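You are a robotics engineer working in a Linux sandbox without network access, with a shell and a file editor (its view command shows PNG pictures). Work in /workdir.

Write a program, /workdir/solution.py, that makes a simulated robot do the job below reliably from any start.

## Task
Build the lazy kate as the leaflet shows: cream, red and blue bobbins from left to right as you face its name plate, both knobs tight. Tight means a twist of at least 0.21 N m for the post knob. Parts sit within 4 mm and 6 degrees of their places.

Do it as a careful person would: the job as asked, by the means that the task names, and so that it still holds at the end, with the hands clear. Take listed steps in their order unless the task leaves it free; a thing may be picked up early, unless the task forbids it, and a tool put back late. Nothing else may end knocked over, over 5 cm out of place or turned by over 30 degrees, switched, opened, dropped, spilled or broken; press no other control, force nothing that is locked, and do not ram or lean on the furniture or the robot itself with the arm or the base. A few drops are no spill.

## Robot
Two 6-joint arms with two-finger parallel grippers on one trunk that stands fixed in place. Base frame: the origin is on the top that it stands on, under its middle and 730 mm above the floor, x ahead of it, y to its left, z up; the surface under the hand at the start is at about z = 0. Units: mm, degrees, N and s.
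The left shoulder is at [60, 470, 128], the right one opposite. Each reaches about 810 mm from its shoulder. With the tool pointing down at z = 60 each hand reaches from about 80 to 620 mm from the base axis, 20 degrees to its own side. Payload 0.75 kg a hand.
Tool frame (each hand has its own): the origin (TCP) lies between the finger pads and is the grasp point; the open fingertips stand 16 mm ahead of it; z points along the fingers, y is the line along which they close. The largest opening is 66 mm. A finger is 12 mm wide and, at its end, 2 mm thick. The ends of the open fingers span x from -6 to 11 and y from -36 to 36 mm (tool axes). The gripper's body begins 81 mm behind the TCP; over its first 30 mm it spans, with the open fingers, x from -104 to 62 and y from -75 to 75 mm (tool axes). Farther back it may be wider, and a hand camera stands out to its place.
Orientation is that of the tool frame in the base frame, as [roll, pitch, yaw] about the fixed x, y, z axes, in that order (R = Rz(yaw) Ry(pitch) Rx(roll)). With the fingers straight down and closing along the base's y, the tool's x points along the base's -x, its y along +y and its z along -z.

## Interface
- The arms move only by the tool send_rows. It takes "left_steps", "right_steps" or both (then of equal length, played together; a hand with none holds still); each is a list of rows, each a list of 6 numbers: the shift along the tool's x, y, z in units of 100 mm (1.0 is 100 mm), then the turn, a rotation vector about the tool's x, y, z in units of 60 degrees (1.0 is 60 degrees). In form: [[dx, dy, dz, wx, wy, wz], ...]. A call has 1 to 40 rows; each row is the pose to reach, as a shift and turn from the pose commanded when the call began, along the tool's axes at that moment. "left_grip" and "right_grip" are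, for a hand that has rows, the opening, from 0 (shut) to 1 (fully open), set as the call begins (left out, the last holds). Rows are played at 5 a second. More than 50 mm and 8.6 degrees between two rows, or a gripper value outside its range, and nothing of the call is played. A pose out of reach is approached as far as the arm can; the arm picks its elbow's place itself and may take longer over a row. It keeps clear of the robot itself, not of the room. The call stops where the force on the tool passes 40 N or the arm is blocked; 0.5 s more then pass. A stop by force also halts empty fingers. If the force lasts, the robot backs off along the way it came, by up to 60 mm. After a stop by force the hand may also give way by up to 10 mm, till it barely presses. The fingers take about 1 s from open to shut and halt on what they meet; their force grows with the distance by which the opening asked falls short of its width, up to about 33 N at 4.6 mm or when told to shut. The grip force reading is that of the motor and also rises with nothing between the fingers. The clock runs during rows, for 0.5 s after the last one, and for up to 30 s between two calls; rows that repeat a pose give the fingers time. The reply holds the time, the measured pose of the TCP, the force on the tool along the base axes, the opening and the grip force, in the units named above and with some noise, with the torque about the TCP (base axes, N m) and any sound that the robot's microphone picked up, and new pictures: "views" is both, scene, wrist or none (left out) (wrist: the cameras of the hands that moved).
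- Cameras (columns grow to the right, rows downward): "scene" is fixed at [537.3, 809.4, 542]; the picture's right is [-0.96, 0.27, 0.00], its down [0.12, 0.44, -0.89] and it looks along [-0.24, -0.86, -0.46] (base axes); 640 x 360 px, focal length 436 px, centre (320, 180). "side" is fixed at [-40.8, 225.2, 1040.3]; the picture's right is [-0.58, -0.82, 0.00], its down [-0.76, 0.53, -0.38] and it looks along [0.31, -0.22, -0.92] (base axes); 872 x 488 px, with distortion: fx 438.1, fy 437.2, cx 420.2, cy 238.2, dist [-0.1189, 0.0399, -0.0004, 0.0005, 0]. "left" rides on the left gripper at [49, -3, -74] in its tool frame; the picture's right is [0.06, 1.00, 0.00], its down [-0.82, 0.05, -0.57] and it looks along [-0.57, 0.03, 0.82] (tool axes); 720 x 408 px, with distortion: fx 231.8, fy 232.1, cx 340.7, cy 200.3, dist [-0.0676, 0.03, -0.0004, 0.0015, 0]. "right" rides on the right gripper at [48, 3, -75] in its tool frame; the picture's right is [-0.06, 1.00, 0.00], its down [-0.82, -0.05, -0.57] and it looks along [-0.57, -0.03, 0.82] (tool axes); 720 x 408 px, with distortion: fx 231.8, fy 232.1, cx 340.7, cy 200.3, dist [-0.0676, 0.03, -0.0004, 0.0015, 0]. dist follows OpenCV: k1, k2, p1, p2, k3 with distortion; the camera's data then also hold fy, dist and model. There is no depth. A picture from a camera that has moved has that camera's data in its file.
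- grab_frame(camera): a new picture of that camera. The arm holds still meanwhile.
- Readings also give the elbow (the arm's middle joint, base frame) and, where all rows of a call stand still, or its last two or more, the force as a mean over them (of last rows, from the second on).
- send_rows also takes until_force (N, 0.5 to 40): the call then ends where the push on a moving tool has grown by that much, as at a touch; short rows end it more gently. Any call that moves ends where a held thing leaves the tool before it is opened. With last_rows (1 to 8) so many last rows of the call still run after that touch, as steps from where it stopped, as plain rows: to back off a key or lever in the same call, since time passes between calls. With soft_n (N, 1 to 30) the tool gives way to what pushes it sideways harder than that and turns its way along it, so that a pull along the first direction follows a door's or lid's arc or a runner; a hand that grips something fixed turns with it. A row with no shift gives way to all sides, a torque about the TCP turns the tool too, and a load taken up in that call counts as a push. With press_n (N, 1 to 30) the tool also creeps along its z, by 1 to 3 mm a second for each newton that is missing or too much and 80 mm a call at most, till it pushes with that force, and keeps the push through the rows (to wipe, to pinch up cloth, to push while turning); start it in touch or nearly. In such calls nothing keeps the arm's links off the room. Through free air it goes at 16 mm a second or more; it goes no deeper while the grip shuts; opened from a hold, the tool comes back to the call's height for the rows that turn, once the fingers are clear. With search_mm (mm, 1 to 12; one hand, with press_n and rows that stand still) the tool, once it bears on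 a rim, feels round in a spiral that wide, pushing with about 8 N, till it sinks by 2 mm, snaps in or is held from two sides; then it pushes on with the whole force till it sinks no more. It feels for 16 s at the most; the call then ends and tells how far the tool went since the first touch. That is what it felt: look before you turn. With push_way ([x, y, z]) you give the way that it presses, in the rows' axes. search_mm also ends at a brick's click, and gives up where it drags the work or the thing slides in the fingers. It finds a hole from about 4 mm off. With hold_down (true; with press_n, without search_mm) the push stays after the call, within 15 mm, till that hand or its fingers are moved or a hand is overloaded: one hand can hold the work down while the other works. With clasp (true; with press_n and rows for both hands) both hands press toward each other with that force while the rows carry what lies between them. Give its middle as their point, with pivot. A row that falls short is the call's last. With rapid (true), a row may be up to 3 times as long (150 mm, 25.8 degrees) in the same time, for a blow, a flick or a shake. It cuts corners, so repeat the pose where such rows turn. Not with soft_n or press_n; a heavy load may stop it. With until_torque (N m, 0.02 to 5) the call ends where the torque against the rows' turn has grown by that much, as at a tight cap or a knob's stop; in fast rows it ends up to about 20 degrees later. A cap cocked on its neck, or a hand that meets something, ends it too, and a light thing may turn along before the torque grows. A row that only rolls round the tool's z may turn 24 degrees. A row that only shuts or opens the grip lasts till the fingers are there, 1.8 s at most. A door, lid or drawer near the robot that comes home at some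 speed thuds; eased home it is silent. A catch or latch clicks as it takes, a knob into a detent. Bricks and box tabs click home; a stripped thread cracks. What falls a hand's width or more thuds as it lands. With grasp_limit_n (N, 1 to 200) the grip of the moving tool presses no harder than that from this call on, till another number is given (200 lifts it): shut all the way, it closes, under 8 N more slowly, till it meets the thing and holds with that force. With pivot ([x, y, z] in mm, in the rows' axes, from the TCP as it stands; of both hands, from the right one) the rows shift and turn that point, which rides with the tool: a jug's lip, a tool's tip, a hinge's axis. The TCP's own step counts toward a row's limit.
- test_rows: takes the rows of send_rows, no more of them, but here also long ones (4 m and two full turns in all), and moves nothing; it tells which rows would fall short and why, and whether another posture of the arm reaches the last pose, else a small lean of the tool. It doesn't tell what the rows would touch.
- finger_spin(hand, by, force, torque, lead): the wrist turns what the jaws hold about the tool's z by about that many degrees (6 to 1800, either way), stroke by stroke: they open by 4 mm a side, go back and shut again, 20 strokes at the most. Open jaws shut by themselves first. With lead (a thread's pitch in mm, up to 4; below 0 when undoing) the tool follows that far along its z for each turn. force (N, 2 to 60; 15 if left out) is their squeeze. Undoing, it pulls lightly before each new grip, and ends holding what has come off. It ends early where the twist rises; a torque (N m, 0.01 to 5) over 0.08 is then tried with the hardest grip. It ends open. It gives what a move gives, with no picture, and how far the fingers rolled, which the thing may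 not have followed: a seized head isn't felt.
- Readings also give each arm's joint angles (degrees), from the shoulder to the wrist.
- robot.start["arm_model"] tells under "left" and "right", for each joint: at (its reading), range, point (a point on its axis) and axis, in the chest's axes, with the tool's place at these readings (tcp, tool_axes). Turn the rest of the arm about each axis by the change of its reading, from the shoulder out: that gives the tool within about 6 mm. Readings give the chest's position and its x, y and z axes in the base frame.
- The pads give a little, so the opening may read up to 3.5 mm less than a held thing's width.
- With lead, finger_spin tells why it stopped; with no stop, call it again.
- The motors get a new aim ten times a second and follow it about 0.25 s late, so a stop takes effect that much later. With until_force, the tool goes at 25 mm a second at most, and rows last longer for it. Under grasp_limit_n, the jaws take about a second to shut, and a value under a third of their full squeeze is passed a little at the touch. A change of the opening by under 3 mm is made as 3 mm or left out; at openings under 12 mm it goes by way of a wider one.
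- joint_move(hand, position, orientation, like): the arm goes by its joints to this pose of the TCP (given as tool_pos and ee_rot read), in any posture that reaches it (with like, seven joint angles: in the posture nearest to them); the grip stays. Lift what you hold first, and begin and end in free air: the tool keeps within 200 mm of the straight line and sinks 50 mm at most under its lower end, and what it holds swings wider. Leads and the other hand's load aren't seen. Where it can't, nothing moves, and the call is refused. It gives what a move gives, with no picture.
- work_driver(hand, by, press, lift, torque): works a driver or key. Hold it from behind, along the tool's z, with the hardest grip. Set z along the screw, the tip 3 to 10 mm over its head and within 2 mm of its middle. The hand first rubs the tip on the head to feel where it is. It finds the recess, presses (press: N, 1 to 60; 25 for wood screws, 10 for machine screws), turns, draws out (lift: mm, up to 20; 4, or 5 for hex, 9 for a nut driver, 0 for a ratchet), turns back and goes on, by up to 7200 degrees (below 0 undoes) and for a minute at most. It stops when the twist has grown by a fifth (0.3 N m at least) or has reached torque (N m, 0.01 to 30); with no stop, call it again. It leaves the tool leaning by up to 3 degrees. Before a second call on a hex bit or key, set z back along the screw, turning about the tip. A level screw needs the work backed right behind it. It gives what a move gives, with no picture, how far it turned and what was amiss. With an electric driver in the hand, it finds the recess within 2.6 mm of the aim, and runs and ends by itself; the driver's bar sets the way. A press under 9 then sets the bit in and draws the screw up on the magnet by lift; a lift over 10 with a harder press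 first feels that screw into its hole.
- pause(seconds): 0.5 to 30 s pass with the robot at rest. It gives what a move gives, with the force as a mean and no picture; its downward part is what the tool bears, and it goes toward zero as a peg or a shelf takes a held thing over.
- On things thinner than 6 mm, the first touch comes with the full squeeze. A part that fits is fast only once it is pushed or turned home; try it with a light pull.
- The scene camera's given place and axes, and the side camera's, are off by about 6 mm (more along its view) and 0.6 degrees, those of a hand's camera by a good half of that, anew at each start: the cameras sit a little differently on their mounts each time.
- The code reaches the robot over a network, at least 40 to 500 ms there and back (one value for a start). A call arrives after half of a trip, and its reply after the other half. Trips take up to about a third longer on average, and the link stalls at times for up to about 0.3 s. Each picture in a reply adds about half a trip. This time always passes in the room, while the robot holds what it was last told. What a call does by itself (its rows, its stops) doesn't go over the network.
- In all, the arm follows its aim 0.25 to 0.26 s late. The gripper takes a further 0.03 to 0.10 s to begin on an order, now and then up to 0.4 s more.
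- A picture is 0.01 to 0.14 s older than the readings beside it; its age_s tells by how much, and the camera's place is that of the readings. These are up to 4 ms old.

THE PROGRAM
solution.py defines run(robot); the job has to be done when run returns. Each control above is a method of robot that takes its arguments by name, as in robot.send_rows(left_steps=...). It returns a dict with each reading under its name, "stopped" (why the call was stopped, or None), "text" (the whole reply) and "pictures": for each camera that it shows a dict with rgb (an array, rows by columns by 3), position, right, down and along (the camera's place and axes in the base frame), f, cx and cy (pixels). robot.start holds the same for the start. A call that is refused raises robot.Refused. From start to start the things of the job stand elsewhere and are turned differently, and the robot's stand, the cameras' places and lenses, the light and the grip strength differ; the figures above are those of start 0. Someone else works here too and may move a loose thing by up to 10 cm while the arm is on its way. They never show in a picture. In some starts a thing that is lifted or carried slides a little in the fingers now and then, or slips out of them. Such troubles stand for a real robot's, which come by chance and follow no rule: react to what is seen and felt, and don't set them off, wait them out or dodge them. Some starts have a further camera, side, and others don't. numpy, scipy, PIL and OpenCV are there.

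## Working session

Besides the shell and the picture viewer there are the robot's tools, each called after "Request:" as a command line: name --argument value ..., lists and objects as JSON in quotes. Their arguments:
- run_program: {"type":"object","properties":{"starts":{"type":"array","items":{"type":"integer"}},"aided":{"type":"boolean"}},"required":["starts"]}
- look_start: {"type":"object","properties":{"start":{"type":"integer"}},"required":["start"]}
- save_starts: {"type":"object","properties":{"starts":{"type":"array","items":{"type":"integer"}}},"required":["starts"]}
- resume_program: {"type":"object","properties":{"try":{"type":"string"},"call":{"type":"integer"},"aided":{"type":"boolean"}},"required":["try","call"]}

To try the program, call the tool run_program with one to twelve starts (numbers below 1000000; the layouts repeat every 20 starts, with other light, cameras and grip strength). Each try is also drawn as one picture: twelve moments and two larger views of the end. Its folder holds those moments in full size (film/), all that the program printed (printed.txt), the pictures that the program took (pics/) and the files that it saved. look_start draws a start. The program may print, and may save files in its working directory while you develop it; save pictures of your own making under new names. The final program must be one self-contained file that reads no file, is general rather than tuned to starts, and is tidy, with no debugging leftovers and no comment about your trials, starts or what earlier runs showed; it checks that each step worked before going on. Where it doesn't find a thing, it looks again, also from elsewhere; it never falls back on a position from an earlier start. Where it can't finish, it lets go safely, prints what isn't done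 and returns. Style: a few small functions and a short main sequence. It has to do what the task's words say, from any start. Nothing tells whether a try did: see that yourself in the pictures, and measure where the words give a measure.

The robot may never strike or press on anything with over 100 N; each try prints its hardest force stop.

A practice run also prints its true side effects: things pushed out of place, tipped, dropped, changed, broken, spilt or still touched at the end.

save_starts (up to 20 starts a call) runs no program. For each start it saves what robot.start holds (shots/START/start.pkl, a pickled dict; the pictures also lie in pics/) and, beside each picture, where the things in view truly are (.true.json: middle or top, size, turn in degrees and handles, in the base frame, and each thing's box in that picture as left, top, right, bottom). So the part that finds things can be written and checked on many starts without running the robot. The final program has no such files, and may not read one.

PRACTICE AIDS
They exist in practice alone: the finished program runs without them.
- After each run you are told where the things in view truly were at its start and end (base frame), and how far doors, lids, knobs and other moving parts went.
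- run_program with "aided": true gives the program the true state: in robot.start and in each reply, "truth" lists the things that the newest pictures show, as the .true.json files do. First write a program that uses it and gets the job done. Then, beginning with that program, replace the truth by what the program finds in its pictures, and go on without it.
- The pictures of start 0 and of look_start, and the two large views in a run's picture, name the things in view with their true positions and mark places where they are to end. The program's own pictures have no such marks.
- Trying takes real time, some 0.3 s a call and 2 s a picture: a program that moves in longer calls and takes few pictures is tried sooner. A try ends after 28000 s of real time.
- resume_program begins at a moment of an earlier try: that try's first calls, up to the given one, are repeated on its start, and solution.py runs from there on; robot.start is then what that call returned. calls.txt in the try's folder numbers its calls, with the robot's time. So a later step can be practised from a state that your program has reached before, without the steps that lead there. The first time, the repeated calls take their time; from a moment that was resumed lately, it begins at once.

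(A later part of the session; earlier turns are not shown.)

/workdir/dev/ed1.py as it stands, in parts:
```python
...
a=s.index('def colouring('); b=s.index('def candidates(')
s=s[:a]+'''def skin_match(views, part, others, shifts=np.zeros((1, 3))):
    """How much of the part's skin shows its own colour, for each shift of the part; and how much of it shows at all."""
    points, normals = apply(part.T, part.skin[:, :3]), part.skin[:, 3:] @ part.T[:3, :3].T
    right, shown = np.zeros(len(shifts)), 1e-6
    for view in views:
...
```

Request:
run_program --starts '[201,203,204,205,206,208,211,212,213,215,217,219]'

```text
start 201: the program ran to its end; ended at 1766 s after 790 calls; force stops 0; side effects: none; picture: runs/029_start201/film.png
truly, at the start (base frame, mm): steel rod middle [395.0, -205.0, 86.0], turned -90.0 degrees; brake whorl middle [254.0, -312.0, 14.0], turned -101.0 degrees; cream yarn bobbin middle [288.0, 343.0, 55.0], turned 101.0 degrees; steel rod middle [395.0, -265.0, 86.0], turned -90.0 degrees; brake whorl middle [400.0, -414.0, 14.0], turned 13.0 degrees; red yarn bobbin middle [471.0, 298.0, 55.0], turned 80.0 degrees; steel rod middle [395.0, -325.0, 86.0], turned -90.0 degrees; brake whorl middle [482.0, -298.0, 14.0], turned 84.0 degrees; blue yarn bobbin middle [329.0, 530.0, 27.0], turned -10.0 degrees; post middle [225.0, 250.0, 91.0], turned -90.0 degrees; post middle [225.0, -210.0, 91.0], turned -90.0 degrees; top rail middle [459.0, 96.0, 16.0], turned 84.0 degrees; post knob middle [196.0, 350.0, 18.0], turned 100.0 degrees; post knob middle [159.0, -198.0, 13.0], turned 95.0 degrees; lazy kate base middle [305.0, 20.0, 26.0], turned -90.0 degrees; lazy kate kit board middle [335.0, 20.0, 19.0], turned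 -90.0 degrees
truly, at the end (base frame, mm): steel rod middle [305.0, -52.0, 93.0], turned -75.0 degrees; brake whorl middle [305.0, -51.0, 47.0], turned -130.0 degrees; cream yarn bobbin middle [305.0, 92.0, 98.0], turned 71.0 degrees; steel rod middle [305.0, 20.0, 93.0], turned -76.0 degrees; brake whorl middle [305.0, 20.0, 47.0], turned 61.0 degrees; red yarn bobbin middle [305.0, 20.0, 98.0], turned 25.0 degrees; steel rod middle [305.0, 92.0, 93.0], turned -56.0 degrees; brake whorl middle [305.0, 92.0, 47.0], turned 6.0 degrees; blue yarn bobbin middle [305.0, -52.0, 98.0], turned 29.0 degrees; post middle [305.0, 152.0, 100.0], turned -92.0 degrees; post middle [304.0, -111.0, 100.0], turned -92.0 degrees; top rail middle [304.0, 20.0, 159.0], turned -90.0 degrees; post knob middle [304.0, 152.0, 175.0], turned 70.0 degrees; post knob middle [304.0, -111.0, 175.0], turned 76.0 degrees
A knob is tight at 0.32 N m.
Trying again: the knob does not go into its place.
Trying again: the knob is not where it was.
A knob is tight at 0.31 N m.
The lazy kate is built, and both knobs are tight.

start 203: the program ran to its end; ended at 1280 s after 648 calls; force stops 0; side effects: none; picture: runs/029_start203/film.png
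truly, at the start (base frame, mm): steel rod middle [395.0, -205.0, 86.0], turned -90.0 degrees; brake whorl middle [468.0, -359.0, 14.0], turned -42.0 degrees; cream yarn bobbin middle [290.0, 315.0, 55.0], turned -90.0 degrees; steel rod middle [395.0, -265.0, 86.0], turned -90.0 degrees; brake whorl middle [196.0, -60.0, 14.0], turned 63.0 degrees; red yarn bobbin middle [457.0, 241.0, 55.0], turned -86.0 degrees; steel rod middle [395.0, -325.0, 86.0], turned -90.0 degrees; brake whorl middle [276.0, -426.0, 12.0], turned 16.0 degrees; blue yarn bobbin middle [464.0, 391.0, 55.0], turned -171.0 degrees; post middle [225.0, 250.0, 91.0], turned -90.0 degrees; post middle [225.0, -210.0, 91.0], turned -90.0 degrees; top rail middle [463.0, 29.0, 19.0], turned -112.0 degrees; post knob middle [245.0, 391.0, 18.0], turned -98.0 degrees; post knob middle [179.0, -235.0, 18.0], turned 39.0 degrees; lazy kate base middle [305.0, 20.0, 26.0], turned -90.0 degrees; lazy kate kit board middle [335.0, 20.0, 19.0], turned -90.0 degrees
truly, at the end (base frame, mm): steel rod middle [304.0, -52.0, 93.0], turned -77.0 degrees; brake whorl middle [304.0, 20.0, 47.0], turned -117.0 degrees; cream yarn bobbin middle [305.0, 91.0, 98.0], turned -116.0 degrees; steel rod middle [305.0, 20.0, 93.0], turned -73.0 degrees; brake whorl middle [305.0, 92.0, 47.0], turned 71.0 degrees; red yarn bobbin middle [305.0, 19.0, 98.0], turned -135.0 degrees; steel rod middle [305.0, 91.0, 93.0], turned -39.0 degrees; brake whorl middle [304.0, -52.0, 47.0], turned -179.0 degrees; blue yarn bobbin middle [304.0, -52.0, 98.0], turned 103.0 degrees; post middle [305.0, 152.0, 100.0], turned -91.0 degrees; post middle [305.0, -112.0, 100.0], turned -92.0 degrees; top rail middle [305.0, 20.0,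 159.0], turned -90.0 degrees; post knob middle [305.0, 152.0, 175.0], turned -148.0 degrees; post knob middle [304.0, -112.0, 175.0], turned 17.0 degrees
A knob is tight at 0.35 N m.
A knob is tight at 0.37 N m.
The lazy kate is built, and both knobs are tight.

start 204: the program ran to its end; ended at 1408 s after 739 calls; force stops 0; side effects: none; picture: runs/029_start204/film.png
truly, at the start (base frame, mm): steel rod middle [395.0, -205.0, 86.0], turned -90.0 degrees; brake whorl middle [181.0, 34.0, 14.0], turned -153.0 degrees; cream yarn bobbin middle [290.0, 315.0, 55.0], turned -90.0 degrees; steel rod middle [395.0, -265.0, 86.0], turned -90.0 degrees; brake whorl middle [195.0, -272.0, 14.0], turned -101.0 degrees; red yarn bobbin middle [331.0, 226.0, 55.0], turned -80.0 degrees; steel rod middle [395.0, -325.0, 86.0], turned -90.0 degrees; brake whorl middle [213.0, -112.0, 14.0], turned -103.0 degrees; blue yarn bobbin middle [416.0, 363.0, 55.0], turned 81.0 degrees; post middle [225.0, 250.0, 91.0], turned -90.0 degrees; post middle [225.0, -210.0, 91.0], turned -90.0 degrees; top rail middle [491.0, 249.0, 16.0], turned -89.0 degrees; post knob middle [201.0, 293.0, 18.0], turned 33.0 degrees; post knob middle [157.0, -330.0, 13.0], turned 78.0 degrees; lazy kate base middle [305.0, 20.0, 26.0], turned -90.0 degrees; lazy kate kit board middle [335.0, 20.0, 19.0], turned -90.0 degrees
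truly, at the end (base frame, mm): steel rod middle [305.0, -52.0, 93.0], turned -58.0 degrees; brake whorl middle [305.0, 21.0, 47.0], turned 147.0 degrees; cream yarn bobbin middle [306.0, 92.0, 98.0], turned -116.0 degrees; steel rod middle [305.0, 20.0, 93.0], turned -48.0 degrees; brake whorl middle [304.0, -52.0, 47.0], turned -169.0 degrees; red yarn bobbin middle [305.0, 20.0, 98.0], turned -116.0 degrees; steel rod middle [305.0, 92.0, 93.0], turned -48.0 degrees; brake whorl middle [305.0, 92.0, 47.0], turned -132.0 degrees; blue yarn bobbin middle [304.0, -52.0, 98.0], turned 16.0 degrees; post middle [305.0, 152.0, 100.0], turned -92.0 degrees; post middle [305.0, -112.0, 100.0], turned -92.0 degrees; top rail middle [305.0, 20.0, 159.0], turned -90.0 degrees; post knob middle [304.0, 152.0, 175.0], turned 3.0 degrees; post knob middle [304.0, -112.0, 175.0], turned 13.0 degrees
A knob is tight at 0.33 N m.
A knob is tight at 0.32 N m.
The lazy kate is built, and both knobs are tight.

start 205: the program ran to its end; ended at 1231 s after 658 calls; force stops 0; side effects: none; picture: runs/029_start205/film.png
truly, at the start (base frame, mm): steel rod middle [395.0, -155.0, 86.0], turned -90.0 degrees; brake whorl middle [180.0, -224.0, 14.0], turned 110.0 degrees; cream yarn bobbin middle [290.0, 365.0, 55.0], turned -90.0 degrees; steel rod middle [395.0, -215.0, 86.0], turned -90.0 degrees; brake whorl middle [191.0, -49.0, 14.0], turned -45.0 degrees; red yarn bobbin middle [366.0, 278.0, 55.0], turned -116.0 degrees; steel rod middle [395.0, -275.0, 86.0], turned -90.0 degrees; brake whorl middle [103.0, -129.0, 5.0], turned 144.0 degrees; blue yarn bobbin middle [391.0, 383.0, 55.0], turned 61.0 degrees; post middle [225.0, 300.0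, 91.0], turned -90.0 degrees; post middle [225.0, -160.0, 91.0], turned -90.0 degrees; top rail middle [430.0, 70.0, 22.0], turned -90.0 degrees; post knob middle [262.0, 424.0, 18.0], turned 0.0 degrees; post knob middle [299.0, -236.0, 18.0], turned -19.0 degrees; lazy kate base middle [305.0, 70.0, 26.0], turned -90.0 degrees; lazy kate kit board middle [335.0, 70.0, 19.0], turned -90.0 degrees
truly, at the end (base frame, mm): steel rod middle [305.0, 142.0, 93.0], turned 14.0 degrees; brake whorl middle [305.0, -2.0, 47.0], turned -115.0 degrees; cream yarn bobbin middle [306.0, 141.0, 98.0], turned -117.0 degrees; steel rod middle [305.0, -2.0, 93.0], turned -64.0 degrees; brake whorl middle [305.0, 70.0, 47.0], turned 2.0 degrees; red yarn bobbin middle [305.0, 70.0, 98.0], turned -163.0 degrees; steel rod middle [305.0, 70.0, 93.0], turned -54.0 degrees; brake whorl middle [306.0, 142.0, 47.0], turned 177.0 degrees; blue yarn bobbin middle [305.0, -1.0, 98.0], turned 5.0 degrees; post middle [305.0, 202.0, 100.0], turned -92.0 degrees; post middle [305.0, -62.0, 100.0], turned -92.0 degrees; top rail middle [306.0, 69.0, 159.0], turned -90.0 degrees; post knob middle [306.0, 202.0, 175.0], turned -63.0 degrees; post knob middle [305.0, -62.0, 175.0], turned -33.0 degrees; lazy kate base middle [305.0, 70.0, 26.0], turned -90.0 degrees
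A knob is tight at 0.33 N m.
A knob is tight at 0.35 N m.
The lazy kate is built, and both knobs are tight.

start 206: the program ran to its end; ended at 1293 s after 616 calls; force stops 0; side effects: none; picture: runs/029_start206/film.png
truly, at the start (base frame, mm): steel rod middle [395.0, -155.0, 86.0], turned -90.0 degrees; brake whorl middle [319.0, -359.0, 14.0], turned 139.0 degrees; cream yarn bobbin middle [328.0, 384.0, 55.0], turned -174.0 degrees; steel rod middle [395.0, -215.0, 86.0], turned -90.0 degrees; brake whorl middle [166.0, 10.0, 12.0], turned 83.0 degrees; red yarn bobbin middle [445.0, 319.0, 55.0], turned 80.0 degrees; steel rod middle [395.0, -275.0, 86.0], turned -90.0 degrees; brake whorl middle [454.0, -275.0, 14.0], turned -42.0 degrees; blue yarn bobbin middle [364.0, 486.0, 55.0], turned 0.0 degrees; post middle [225.0, 300.0, 91.0], turned -90.0 degrees; post middle [225.0, -160.0, 91.0], turned -90.0 degrees; top rail middle [506.0, -72.0, 14.0], turned -90.0 degrees; post knob middle [196.0, 358.0, 18.0], turned -143.0 degrees; post knob middle [346.0, -228.0, 18.0], turned -88.0 degrees; lazy kate base middle [305.0, 70.0, 26.0], turned -90.0 degrees; lazy kate kit board middle [335.0, 70.0, 19.0], turned -90.0 degrees
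truly, at the end (base frame, mm): steel rod middle [305.0, 142.0, 93.0], turned -13.0 degrees; brake whorl middle [305.0, -2.0, 47.0], turned -155.0 degrees; cream yarn bobbin middle [305.0, 141.0, 98.0], turned 153.0 degrees; steel rod middle [305.0, -2.0, 93.0], turned -72.0 degrees; brake whorl middle [305.0, 142.0, 47.0], turned 146.0 degrees; red yarn bobbin middle [306.0, 70.0, 98.0], turned 28.0 degrees; steel rod middle [305.0, 70.0, 93.0], turned -49.0 degrees; brake whorl middle [305.0, 70.0, 47.0], turned -148.0 degrees; blue yarn bobbin middle [305.0, -3.0, 98.0], turned -42.0 degrees; post middle [305.0, 202.0, 100.0], turned 178.0 degrees; post middle [305.0, -62.0, 100.0], turned -93.0 degrees; top rail middle [305.0, 71.0, 159.0], turned -90.0 degrees; post knob middle [305.0, 202.0, 175.0], turned -178.0 degrees; post knob middle [305.0, -62.0, 175.0], turned -61.0 degrees; lazy kate base middle [305.0, 70.0, 26.0], turned -90.0 degrees
A knob is tight at 0.31 N m.
A knob is tight at 0.31 N m.
The lazy kate is built, and both knobs are tight.

start 208: the program ran to its end; ended at 1221 s after 644 calls; force stops 0; side effects: none; picture: runs/029_start208/film.png
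truly, at the start (base frame, mm): steel rod middle [395.0, -205.0, 86.0], turned -90.0 degrees; brake whorl middle [175.0, -183.0, 14.0], turned -59.0 degrees; cream yarn bobbin middle [320.0, 275.0, 55.0], turned -18.0 degrees; steel rod middle [395.0, -265.0, 86.0], turned -90.0 degrees; brake whorl middle [312.0, -177.0, 14.0], turned -58.0 degrees; red yarn bobbin middle [404.0, 240.0, 55.0], turned -107.0 degrees; steel rod middle [395.0, -325.0, 86.0], turned -90.0 degrees; brake whorl middle [399.0, -388.0, 14.0], turned 125.0 degrees; blue yarn bobbin middle [425.0, 362.0, 55.0], turned -132.0 degrees; post middle [225.0, 250.0, 91.0], turned -90.0 degrees; post middle [225.0, -210.0, 91.0], turned -90.0 degrees; top rail middle [409.0, 23.0, 20.0], turned 93.0 degrees; post knob middle [202.0, 355.0, 18.0], turned -54.0 degrees; post knob middle [321.0, -406.0, 18.0], turned 59.0 degrees; lazy kate base middle [305.0, 20.0, 26.0], turned -90.0 degrees; lazy kate kit board middle [335.0, 20.0, 19.0], turned -90.0 degrees
truly, at the end (base frame, mm): steel rod middle [305.0, -52.0, 93.0], turned -67.0 degrees; brake whorl middle [305.0, 92.0, 47.0], turned -110.0 degrees; cream yarn bobbin middle [305.0, 91.0, 98.0], turned -18.0 degrees; steel rod middle [305.0, 20.0, 93.0], turned -65.0 degrees; brake whorl middle [305.0, -52.0, 47.0], turned -120.0 degrees; red yarn bobbin middle [306.0, 20.0, 98.0], turned -144.0 degrees; steel rod middle [305.0, 92.0, 93.0], turned -55.0 degrees; brake whorl middle [305.0, 20.0, 47.0], turned 73.0 degrees; blue yarn bobbin middle [305.0, -52.0, 98.0], turned 142.0 degrees; post middle [305.0, 152.0, 100.0], turned -92.0 degrees; post middle [305.0, -112.0, 100.0], turned -92.0 degrees; top rail middle [305.0, 20.0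, 159.0], turned 90.0 degrees; post knob middle [305.0, 152.0, 175.0], turned -91.0 degrees; post knob middle [305.0, -112.0, 175.0], turned 99.0 degrees
A knob is tight at 0.32 N m.
A knob is tight at 0.33 N m.
The lazy kate is built, and both knobs are tight.

start 211: the program ran to its end; ended at 1278 s after 665 calls; force stops 0; side effects: none; picture: runs/029_start211/film.png
truly, at the start (base frame, mm): steel rod middle [395.0, -155.0, 86.0], turned -90.0 degrees; brake whorl middle [430.0, -194.0, 14.0], turned 95.0 degrees; cream yarn bobbin middle [310.0, 327.0, 55.0], turned -15.0 degrees; steel rod middle [395.0, -215.0, 86.0], turned -90.0 degrees; brake whorl middle [326.0, -378.0, 11.0], turned 2.0 degrees; red yarn bobbin middle [397.0, 299.0, 55.0], turned 61.0 degrees; steel rod middle [395.0, -275.0, 86.0], turned -90.0 degrees; brake whorl middle [175.0, -178.0, 14.0], turned -25.0 degrees; blue yarn bobbin middle [373.0, 472.0, 55.0], turned -91.0 degrees; post middle [225.0, 300.0, 91.0], turned -90.0 degrees; post middle [225.0, -160.0, 91.0], turned -90.0 degrees; top rail middle [438.0, 99.0, 22.0], turned -89.0 degrees; post knob middle [282.0, 490.0, 18.0], turned 114.0 degrees; post knob middle [263.0, -294.0, 18.0], turned 64.0 degrees; lazy kate base middle [305.0, 70.0, 26.0], turned -90.0 degrees; lazy kate kit board middle [335.0, 70.0, 19.0], turned -90.0 degrees
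truly, at the end (base frame, mm): steel rod middle [305.0, 142.0, 93.0], turned 15.0 degrees; brake whorl middle [304.0, -2.0, 47.0], turned 48.0 degrees; cream yarn bobbin middle [305.0, 141.0, 98.0], turned 2.0 degrees; steel rod middle [305.0, -2.0, 93.0], turned -75.0 degrees; brake whorl middle [304.0, 70.0, 47.0], turned 88.0 degrees; red yarn bobbin middle [305.0, 70.0, 98.0], turned 12.0 degrees; steel rod middle [305.0, 70.0, 93.0], turned -46.0 degrees; brake whorl middle [305.0, 142.0, 47.0], turned -94.0 degrees; blue yarn bobbin middle [304.0, -2.0, 98.0], turned -170.0 degrees; post middle [305.0, 202.0, 100.0], turned 178.0 degrees; post middle [305.0, -62.0, 100.0], turned -93.0 degrees; top rail middle [305.0, 70.0, 159.0], turned -90.0 degrees; post knob middle [305.0, 202.0, 175.0], turned 37.0 degrees; post knob middle [305.0, -62.0, 175.0], turned -62.0 degrees; lazy kate base middle [305.0, 70.0, 26.0], turned -90.0 degrees
A knob is tight at 0.38 N m.
A knob is tight at 0.30 N m.
The lazy kate is built, and both knobs are tight.

start 212: the program ran to its end; ended at 1239 s after 655 calls; force stops 0; side effects: none; picture: runs/029_start212/film.png
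truly, at the start (base frame, mm): steel rod middle [395.0, -305.0, 86.0], turned -90.0 degrees; brake whorl middle [396.0, -260.0, 14.0], turned -71.0 degrees; cream yarn bobbin middle [231.0, 269.0, 55.0], turned -19.0 degrees; steel rod middle [395.0, -365.0, 86.0], turned -90.0 degrees; brake whorl middle [344.0, -325.0, 14.0], turned 41.0 degrees; red yarn bobbin middle [419.0, 198.0, 55.0], turned -148.0 degrees; steel rod middle [395.0, -425.0, 86.0], turned -90.0 degrees; brake whorl middle [271.0, -524.0, 13.0], turned -145.0 degrees; blue yarn bobbin middle [348.0, 306.0, 55.0], turned 95.0 degrees; post middle [225.0, 150.0, 91.0], turned -90.0 degrees; post middle [225.0, -310.0, 91.0], turned -90.0 degrees; top rail middle [467.0, -222.0, 16.0], turned 82.0 degrees; post knob middle [157.0, 325.0, 11.0], turned 4.0 degrees; post knob middle [249.0, -353.0, 18.0], turned -157.0 degrees; lazy kate base middle [305.0, -80.0, 26.0], turned -90.0 degrees; lazy kate kit board middle [335.0, -80.0, 19.0], turned -90.0 degrees
truly, at the end (base frame, mm): steel rod middle [305.0, -152.0, 93.0], turned -72.0 degrees; cream yarn bobbin middle [304.0, -9.0, 98.0], turned -99.0 degrees; steel rod middle [305.0, -80.0, 93.0], turned -44.0 degrees; brake whorl middle [305.0, -80.0, 47.0], turned 76.0 degrees; red yarn bobbin middle [305.0, -81.0, 98.0], turned 95.0 degrees; steel rod middle [305.0, -8.0, 93.0], turned -42.0 degrees; brake whorl middle [305.0, -8.0, 47.0], turned -52.0 degrees; blue yarn bobbin middle [304.0, -153.0, 98.0], turned -10.0 degrees; post middle [305.0, 52.0, 100.0], turned -92.0 degrees; post middle [305.0, -212.0, 100.0], turned -92.0 degrees; top rail middle [304.0, -80.0, 159.0], turned 90.0 degrees; post knob middle [305.0, 52.0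, 175.0], turned -17.0 degrees; post knob middle [305.0, -212.0, 175.0], turned 129.0 degrees; lazy kate base middle [305.0, -80.0, 26.0], turned -90.0 degrees; lazy kate kit board middle [335.0, -80.0, 19.0], turned -90.0 degrees
A knob is tight at 0.34 N m.
A knob is tight at 0.34 N m.
The lazy kate is built, and both knobs are tight.

start 213: the program ran to its end; ended at 1738 s after 829 calls; force stops 0; side effects: none; picture: runs/029_start213/film.png
truly, at the start (base frame, mm): steel rod middle [395.0, -205.0, 86.0], turned -90.0 degrees; brake whorl middle [490.0, -67.0, 14.0], turned 111.0 degrees; cream yarn bobbin middle [327.0, 305.0, 55.0], turned -156.0 degrees; steel rod middle [395.0, -265.0, 86.0], turned -90.0 degrees; brake whorl middle [182.0, -19.0, 14.0], turned 167.0 degrees; red yarn bobbin middle [414.0, 214.0, 55.0], turned 179.0 degrees; steel rod middle [395.0, -325.0, 86.0], turned -90.0 degrees; brake whorl middle [493.0, -330.0, 14.0], turned 24.0 degrees; blue yarn bobbin middle [457.0, 334.0, 55.0], turned -73.0 degrees; post middle [225.0, 250.0, 91.0], turned -90.0 degrees; post middle [225.0, -210.0, 91.0], turned -90.0 degrees; top rail middle [416.0, -13.0, 20.0], turned 98.0 degrees; post knob middle [282.0, 418.0, 18.0], turned 160.0 degrees; post knob middle [134.0, -107.0, 9.0], turned 88.0 degrees; lazy kate base middle [305.0, 20.0, 26.0], turned -90.0 degrees; lazy kate kit board middle [335.0, 20.0, 19.0], turned -90.0 degrees
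truly, at the end (base frame, mm): steel rod middle [305.0, -52.0, 93.0], turned -74.0 degrees; cream yarn bobbin middle [305.0, 91.0, 98.0], turned -156.0 degrees; steel rod middle [305.0, 20.0, 93.0], turned -56.0 degrees; brake whorl middle [305.0, 92.0, 47.0], turned 142.0 degrees; red yarn bobbin middle [306.0, 20.0, 98.0], turned 146.0 degrees; steel rod middle [305.0, 92.0, 93.0], turned -47.0 degrees; brake whorl middle [305.0, 20.0, 47.0], turned -73.0 degrees; blue yarn bobbin middle [305.0, -51.0, 98.0], turned -94.0 degrees; post middle [305.0, 152.0, 100.0], turned -92.0 degrees; post middle [305.0, -112.0, 100.0], turned -92.0 degrees; top rail middle [306.0, 20.0, 159.0], turned 90.0 degrees; post knob middle [305.0, 152.0, 175.0], turned 92.0 degrees; post knob middle [305.0, -112.0, 175.0], turned 97.0 degrees
Trying again: the left arm was stopped: stopped in row 6 (left hand): the held thing left the tool; the commanded pose is now the measured one.
Trying again: the knob is not where it was.
A knob is tight at 0.35 N m.
A knob is tight at 0.31 N m.
The lazy kate is built, and both knobs are tight.

start 215: the program ran to its end; ended at 1339 s after 646 calls; force stops 0; side effects: none; picture: runs/029_start215/film.png
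truly, at the start (base frame, mm): steel rod middle [395.0, -205.0, 86.0], turned -90.0 degrees; brake whorl middle [200.0, 54.0, 14.0], turned 138.0 degrees; cream yarn bobbin middle [332.0, 280.0, 55.0], turned 123.0 degrees; steel rod middle [395.0, -265.0, 86.0], turned -90.0 degrees; brake whorl middle [270.0, -333.0, 14.0], turned -143.0 degrees; red yarn bobbin middle [444.0, 255.0, 55.0], turned -166.0 degrees; steel rod middle [395.0, -325.0, 86.0], turned -90.0 degrees; brake whorl middle [324.0, -433.0, 10.0], turned -80.0 degrees; blue yarn bobbin middle [438.0, 398.0, 55.0], turned 89.0 degrees; post middle [225.0, 250.0, 91.0], turned -90.0 degrees; post middle [225.0, -210.0, 91.0], turned -90.0 degrees; top rail middle [428.0, -36.0, 22.0], turned -96.0 degrees; post knob middle [222.0, 376.0, 18.0], turned -138.0 degrees; post knob middle [373.0, -369.0, 18.0], turned 90.0 degrees; lazy kate base middle [305.0, 20.0, 26.0], turned -90.0 degrees; lazy kate kit board middle [335.0, 20.0, 19.0], turned -90.0 degrees
truly, at the end (base frame, mm): steel rod middle [305.0, -52.0, 93.0], turned -64.0 degrees; brake whorl middle [305.0, 91.0, 47.0], turned 133.0 degrees; cream yarn bobbin middle [305.0, 91.0, 98.0], turned 75.0 degrees; steel rod middle [305.0, 20.0, 93.0], turned -72.0 degrees; brake whorl middle [304.0, -52.0, 47.0], turned -163.0 degrees; red yarn bobbin middle [305.0, 19.0, 98.0], turned 142.0 degrees; steel rod middle [305.0, 92.0, 93.0], turned -47.0 degrees; brake whorl middle [305.0, 21.0, 47.0], turned 0.0 degrees; blue yarn bobbin middle [304.0, -52.0, 98.0], turned -3.0 degrees; post middle [305.0, 152.0, 100.0], turned -92.0 degrees; post middle [305.0, -112.0, 100.0], turned -92.0 degrees; top rail middle [304.0, 20.0, 159.0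], turned -90.0 degrees; post knob middle [305.0, 152.0, 175.0], turned 158.0 degrees; post knob middle [304.0, -112.0, 175.0], turned 81.0 degrees
A knob is tight at 0.31 N m.
A knob is tight at 0.31 N m.
The lazy kate is built, and both knobs are tight.

start 217: the program ran to its end; ended at 1584 s after 735 calls; force stops 0; side effects: none; picture: runs/029_start217/film.png
truly, at the start (base frame, mm): steel rod middle [395.0, -205.0, 86.0], turned -90.0 degrees; brake whorl middle [450.0, -260.0, 14.0], turned -131.0 degrees; cream yarn bobbin middle [230.0, 316.0, 55.0], turned 116.0 degrees; steel rod middle [395.0, -265.0, 86.0], turned -90.0 degrees; brake whorl middle [454.0, -345.0, 14.0], turned -9.0 degrees; red yarn bobbin middle [403.0, 235.0, 55.0], turned -15.0 degrees; steel rod middle [395.0, -325.0, 86.0], turned -90.0 degrees; brake whorl middle [209.0, -119.0, 14.0], turned -3.0 degrees; blue yarn bobbin middle [421.0, 349.0, 55.0], turned 164.0 degrees; post middle [225.0, 250.0, 91.0], turned -90.0 degrees; post middle [225.0, -210.0, 91.0], turned -90.0 degrees; top rail middle [486.0, 115.0, 16.0], turned 89.0 degrees; post knob middle [152.0, 299.0, 9.0], turned 145.0 degrees; post knob middle [343.0, -284.0, 18.0], turned -115.0 degrees; lazy kate base middle [305.0, 20.0, 26.0], turned -90.0 degrees; lazy kate kit board middle [335.0, 20.0, 19.0], turned -90.0 degrees
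truly, at the end (base frame, mm): steel rod middle [305.0, -52.0, 93.0], turned -72.0 degrees; brake whorl middle [305.0, -52.0, 47.0], turned 142.0 degrees; cream yarn bobbin middle [306.0, 92.0, 98.0], turned 174.0 degrees; steel rod middle [305.0, 20.0, 93.0], turned -74.0 degrees; brake whorl middle [305.0, 20.0, 47.0], turned 2.0 degrees; red yarn bobbin middle [306.0, 21.0, 98.0], turned -50.0 degrees; steel rod middle [305.0, 92.0, 93.0], turned -35.0 degrees; brake whorl middle [305.0, 92.0, 47.0], turned -67.0 degrees; blue yarn bobbin middle [305.0, -52.0, 98.0], turned 146.0 degrees; post middle [305.0, 152.0, 100.0], turned -92.0 degrees; post middle [305.0, -112.0, 100.0], turned -92.0 degrees; top rail middle [306.0, 21.0, 159.0], turned -90.0 degrees; post knob middle [305.0, 152.0, 175.0], turned 76.0 degrees; post knob middle [305.0, -112.0, 175.0], turned 162.0 degrees
Trying again: the whorl is not in the left hand.
A knob is tight at 0.34 N m.
A knob is tight at 0.31 N m.
The lazy kate is built, and both knobs are tight.

start 219: the program ran to its end; ended at 1469 s after 688 calls; force stops 0; side effects: none; picture: runs/029_start219/film.png
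truly, at the start (base frame, mm): steel rod middle [395.0, -205.0, 86.0], turned -90.0 degrees; brake whorl middle [467.0, -266.0, 14.0], turned -178.0 degrees; cream yarn bobbin middle [280.0, 343.0, 55.0], turned -74.0 degrees; steel rod middle [395.0, -265.0, 86.0], turned -90.0 degrees; brake whorl middle [198.0, -61.0, 14.0], turned -109.0 degrees; red yarn bobbin middle [362.0, 233.0, 55.0], turned -164.0 degrees; steel rod middle [395.0, -325.0, 86.0], turned -90.0 degrees; brake whorl middle [471.0, -188.0, 14.0], turned -175.0 degrees; blue yarn bobbin middle [448.0, 401.0, 55.0], turned 165.0 degrees; post middle [225.0, 250.0, 91.0], turned -90.0 degrees; post middle [225.0, -210.0, 91.0], turned -90.0 degrees; top rail middle [439.0, 95.0, 22.0], turned -85.0 degrees; post knob middle [193.0, 293.0, 18.0], turned 49.0 degrees; post knob middle [227.0, -356.0, 18.0], turned -35.0 degrees; lazy kate base middle [305.0, 20.0, 26.0], turned -90.0 degrees; lazy kate kit board middle [335.0, 20.0, 19.0], turned -90.0 degrees
truly, at the end (base frame, mm): steel rod middle [305.0, -52.0, 93.0], turned -62.0 degrees; brake whorl middle [306.0, -52.0, 47.0], turned 142.0 degrees; cream yarn bobbin middle [306.0, 93.0, 98.0], turned -102.0 degrees; steel rod middle [305.0, 20.0, 93.0], turned -73.0 degrees; brake whorl middle [305.0, 92.0, 47.0], turned -130.0 degrees; red yarn bobbin middle [305.0, 19.0, 98.0], turned 161.0 degrees; steel rod middle [305.0, 92.0, 93.0], turned -48.0 degrees; brake whorl middle [305.0, 21.0, 47.0], turned 173.0 degrees; blue yarn bobbin middle [305.0, -52.0, 98.0], turned 88.0 degrees; post middle [305.0, 152.0, 100.0], turned -92.0 degrees; post middle [305.0, -111.0, 100.0], turned -92.0 degrees; top rail middle [305.0, 20.0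, 159.0], turned -90.0 degrees; post knob middle [305.0, 152.0, 175.0], turned 16.0 degrees; post knob middle [305.0, -111.0, 175.0], turned -26.0 degrees
A knob is tight at 0.34 N m.
A knob is tight at 0.30 N m.
The lazy kate is built, and both knobs are tight.
```

View /workdir/runs/029_start213/film.png

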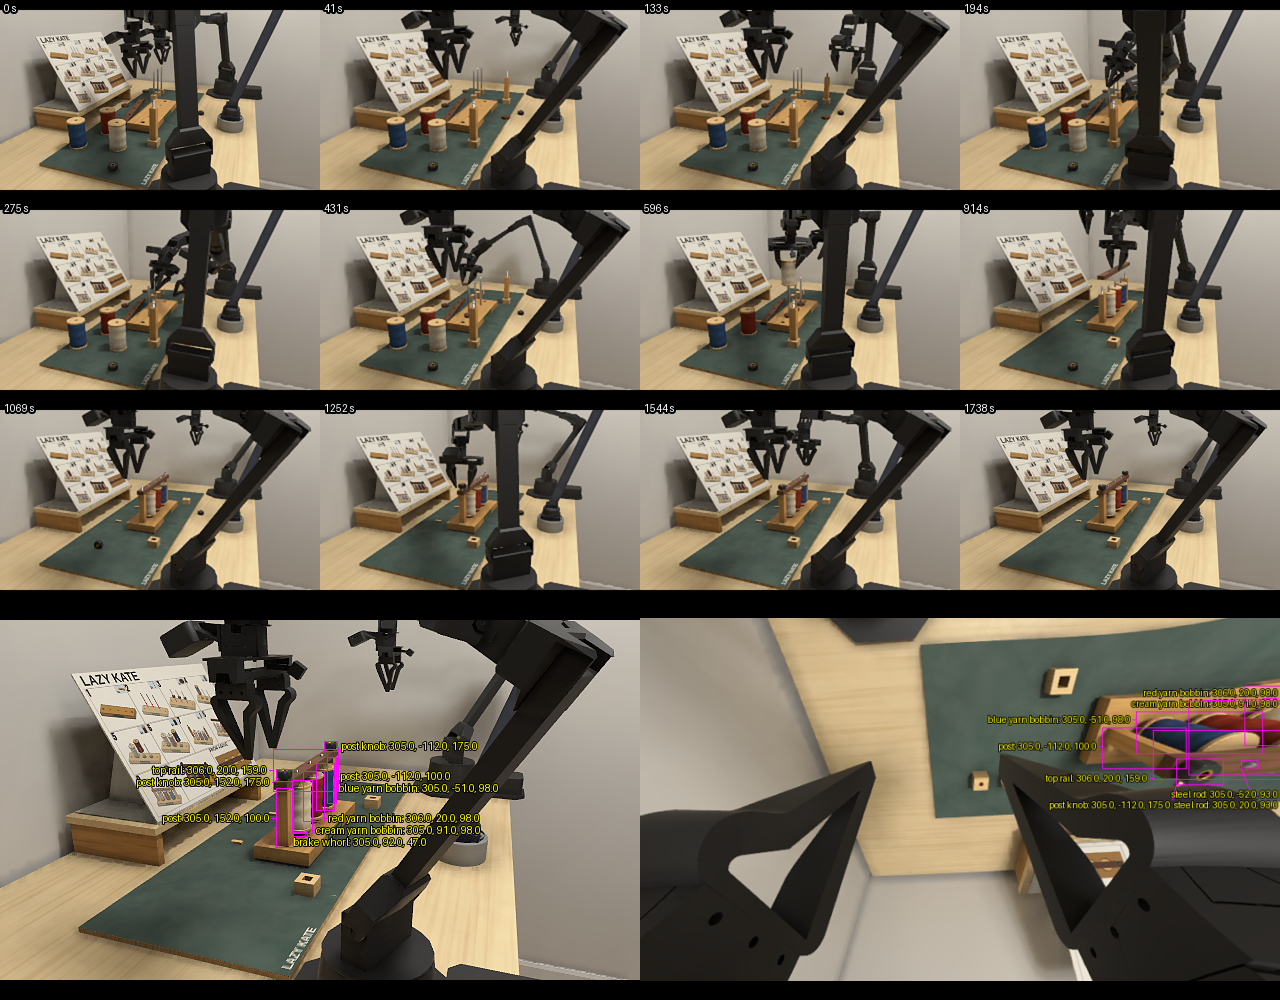

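View /workdir/runs/029_start201/film.png

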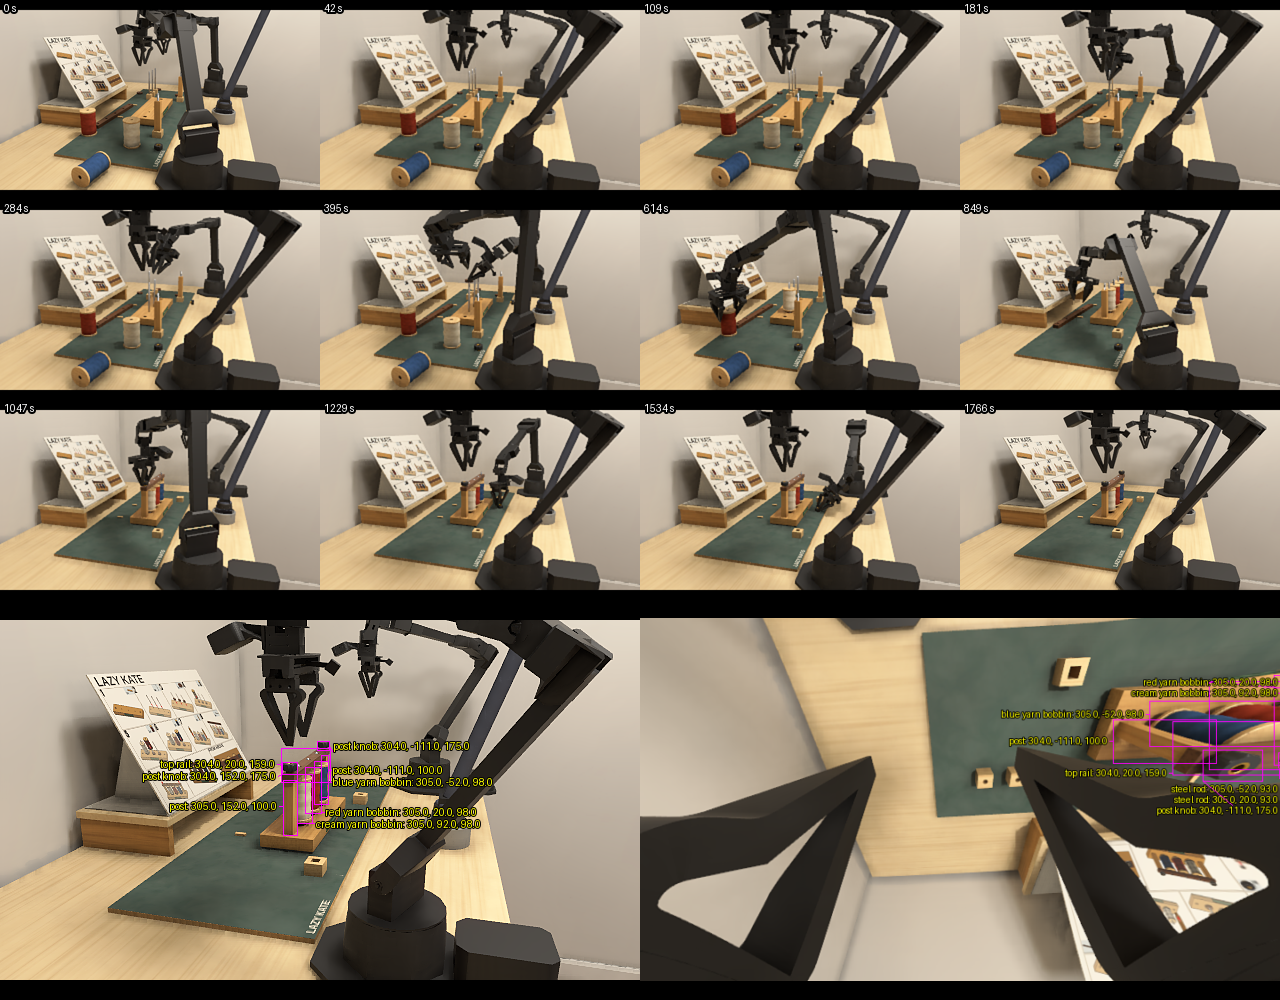

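```bash
cd /workdir; cp solution.py dev/final_029.py; cp -r dev/src dev/src_bak_029; ls runs/029_start213; ls runs/029_start213/pics | wc -l; ls runs/029_start213/pics | tail -8; ls runs/029_start213/film; grep -v -E "send_rows$|grab_frame$" runs/029_start213/calls.txt | head
```

```text
calls.txt
film
film.png
pics
printed.txt
solution.py
422
858_right.json
858_right.png
866_right.json
866_right.png
886_left.json
886_left.png
887_right.json
887_right.png
00_0s.png
01_41s.png
02_133s.png
03_194s.png
04_275s.png
05_431s.png
06_596s.png
07_914s.png
08_1069s.png
09_1252s.png
10_1544s.png
11_1738s.png
```

```bash
cd /workdir/runs; cat 029_start213/pics/858_right.json | head -c 600; echo; python3 - <<'EOF'
import glob, json, cv2, numpy as np
def sheet(run, lo, hi, side, out, n=12):
    calls=[l.split() for l in open(run+'/calls.txt')]
    times=[float(c[1]) for c in calls if c[-1]=='grab_frame']
    fs=sorted((f for f in glob.glob(run+'/pics/*.png') if not f.split('/')[-1].startswith('000')),key=lambda f:int(f.split('/')[-1].split('_')[0]))
    print(run,len(times),len(fs))
    sel=[(t,f) for t,f in zip(times,fs) if lo<=t<=hi and side in f][:n]
    ims=[]
    for t,f in sel:
        im=cv2.resize(cv2.imread(f),(420,238)); cv2.putText(im,'%.0f s'%t,(5,20),0,0.7,(0,255,255),2); ims.append(im)
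    while len(ims)%3: ims.append(ims[0]*0)
    cv2.imwrite(out,np.vstack([np.hstack(ims[i:i+3]) for i in range(0,len(ims),3)]))
sheet('029_start213',930,1130,'left','/tmp/a.png')
EOF
```

```text
{"position": [346.7, -93.4, 267.6], "right": [0.3719, -0.9279, -0.0269], "down": [-0.7528, -0.3185, 0.5762], "along": [-0.5432, -0.194, -0.8169], "f": 231.8, "cx": 340.7, "cy": 200.3, "fy": 232.1, "dist": [-0.0676, 0.03, -0.0004, 0.0015, 0], "model": "radial", "age_s": 0.027}
029_start213 207 207
```

View /tmp/a.png

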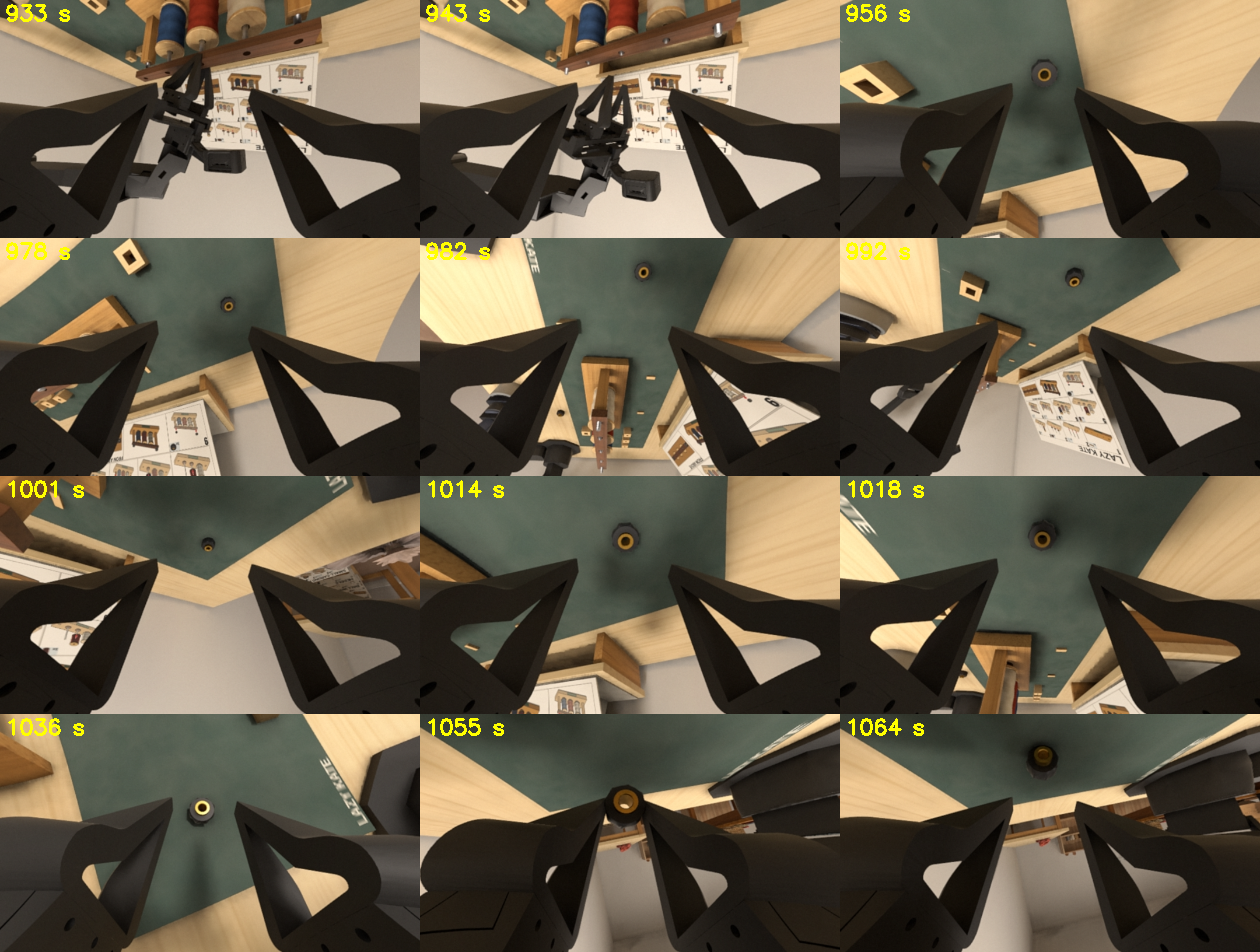

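View /workdir/runs/029_start217/film.png

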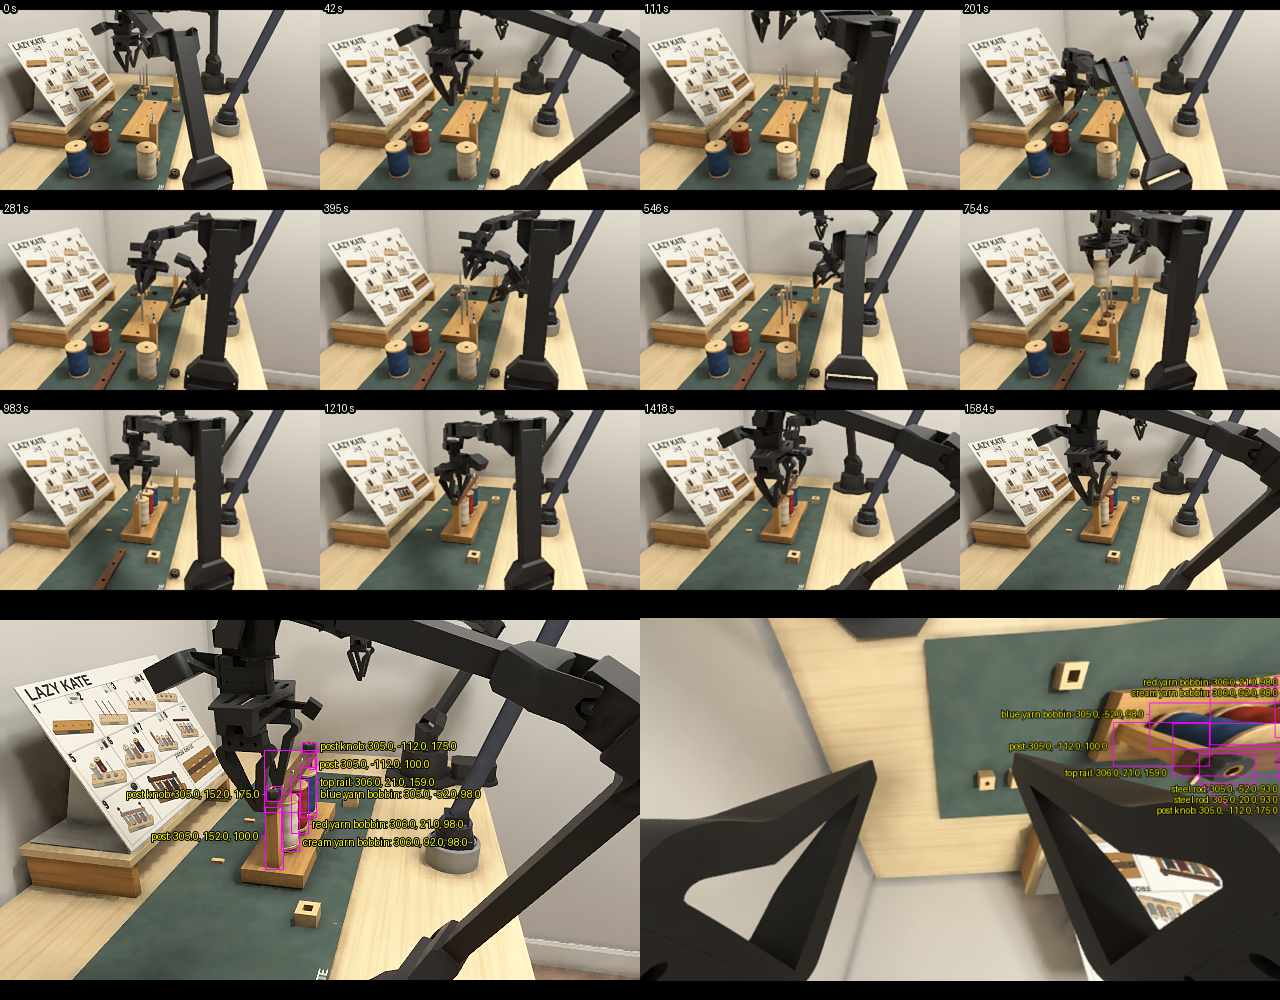

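```bash
cd /workdir/runs; cat > ../dev/sheet.py <<'EOF'
import glob, json, cv2, sys, numpy as np
def sheet(run, lo, hi, side, out, n=16):
    calls=[l.split() for l in open(run+'/calls.txt')]
    times=[float(c[1]) for c in calls if c[-1]=='grab_frame']
    fs=sorted((f for f in glob.glob(run+'/pics/*.png') if not f.split('/')[-1].startswith('000')),key=lambda f:int(f.split('/')[-1].split('_')[0]))
    sel=[(t,f) for t,f in zip(times,fs) if lo<=t<=hi and side in f]; print(len(sel)); sel=sel[::(len(sel)-1)//n+1]
    ims=[]
    for t,f in sel:
        im=cv2.resize(cv2.imread(f),(330,187)); cv2.putText(im,'%.0f s'%t,(5,20),0,0.7,(0,255,255),2); ims.append(im)
    while len(ims)%4: ims.append(ims[0]*0)
    cv2.imwrite(out,np.vstack([np.hstack(ims[i:i+4]) for i in range(0,len(ims),4)]))
sheet('/workdir/runs/'+sys.argv[1],float(sys.argv[2]),float(sys.argv[3]),sys.argv[4],sys.argv[5],int(sys.argv[6]) if len(sys.argv)>6 else 16)
EOF
python3 ../dev/sheet.py 029_start217 455 600 left /tmp/a.png;  python3 ../dev/sheet.py 029_start201 1180 1600 right /tmp/b.png 24
```

```text
6
26
```

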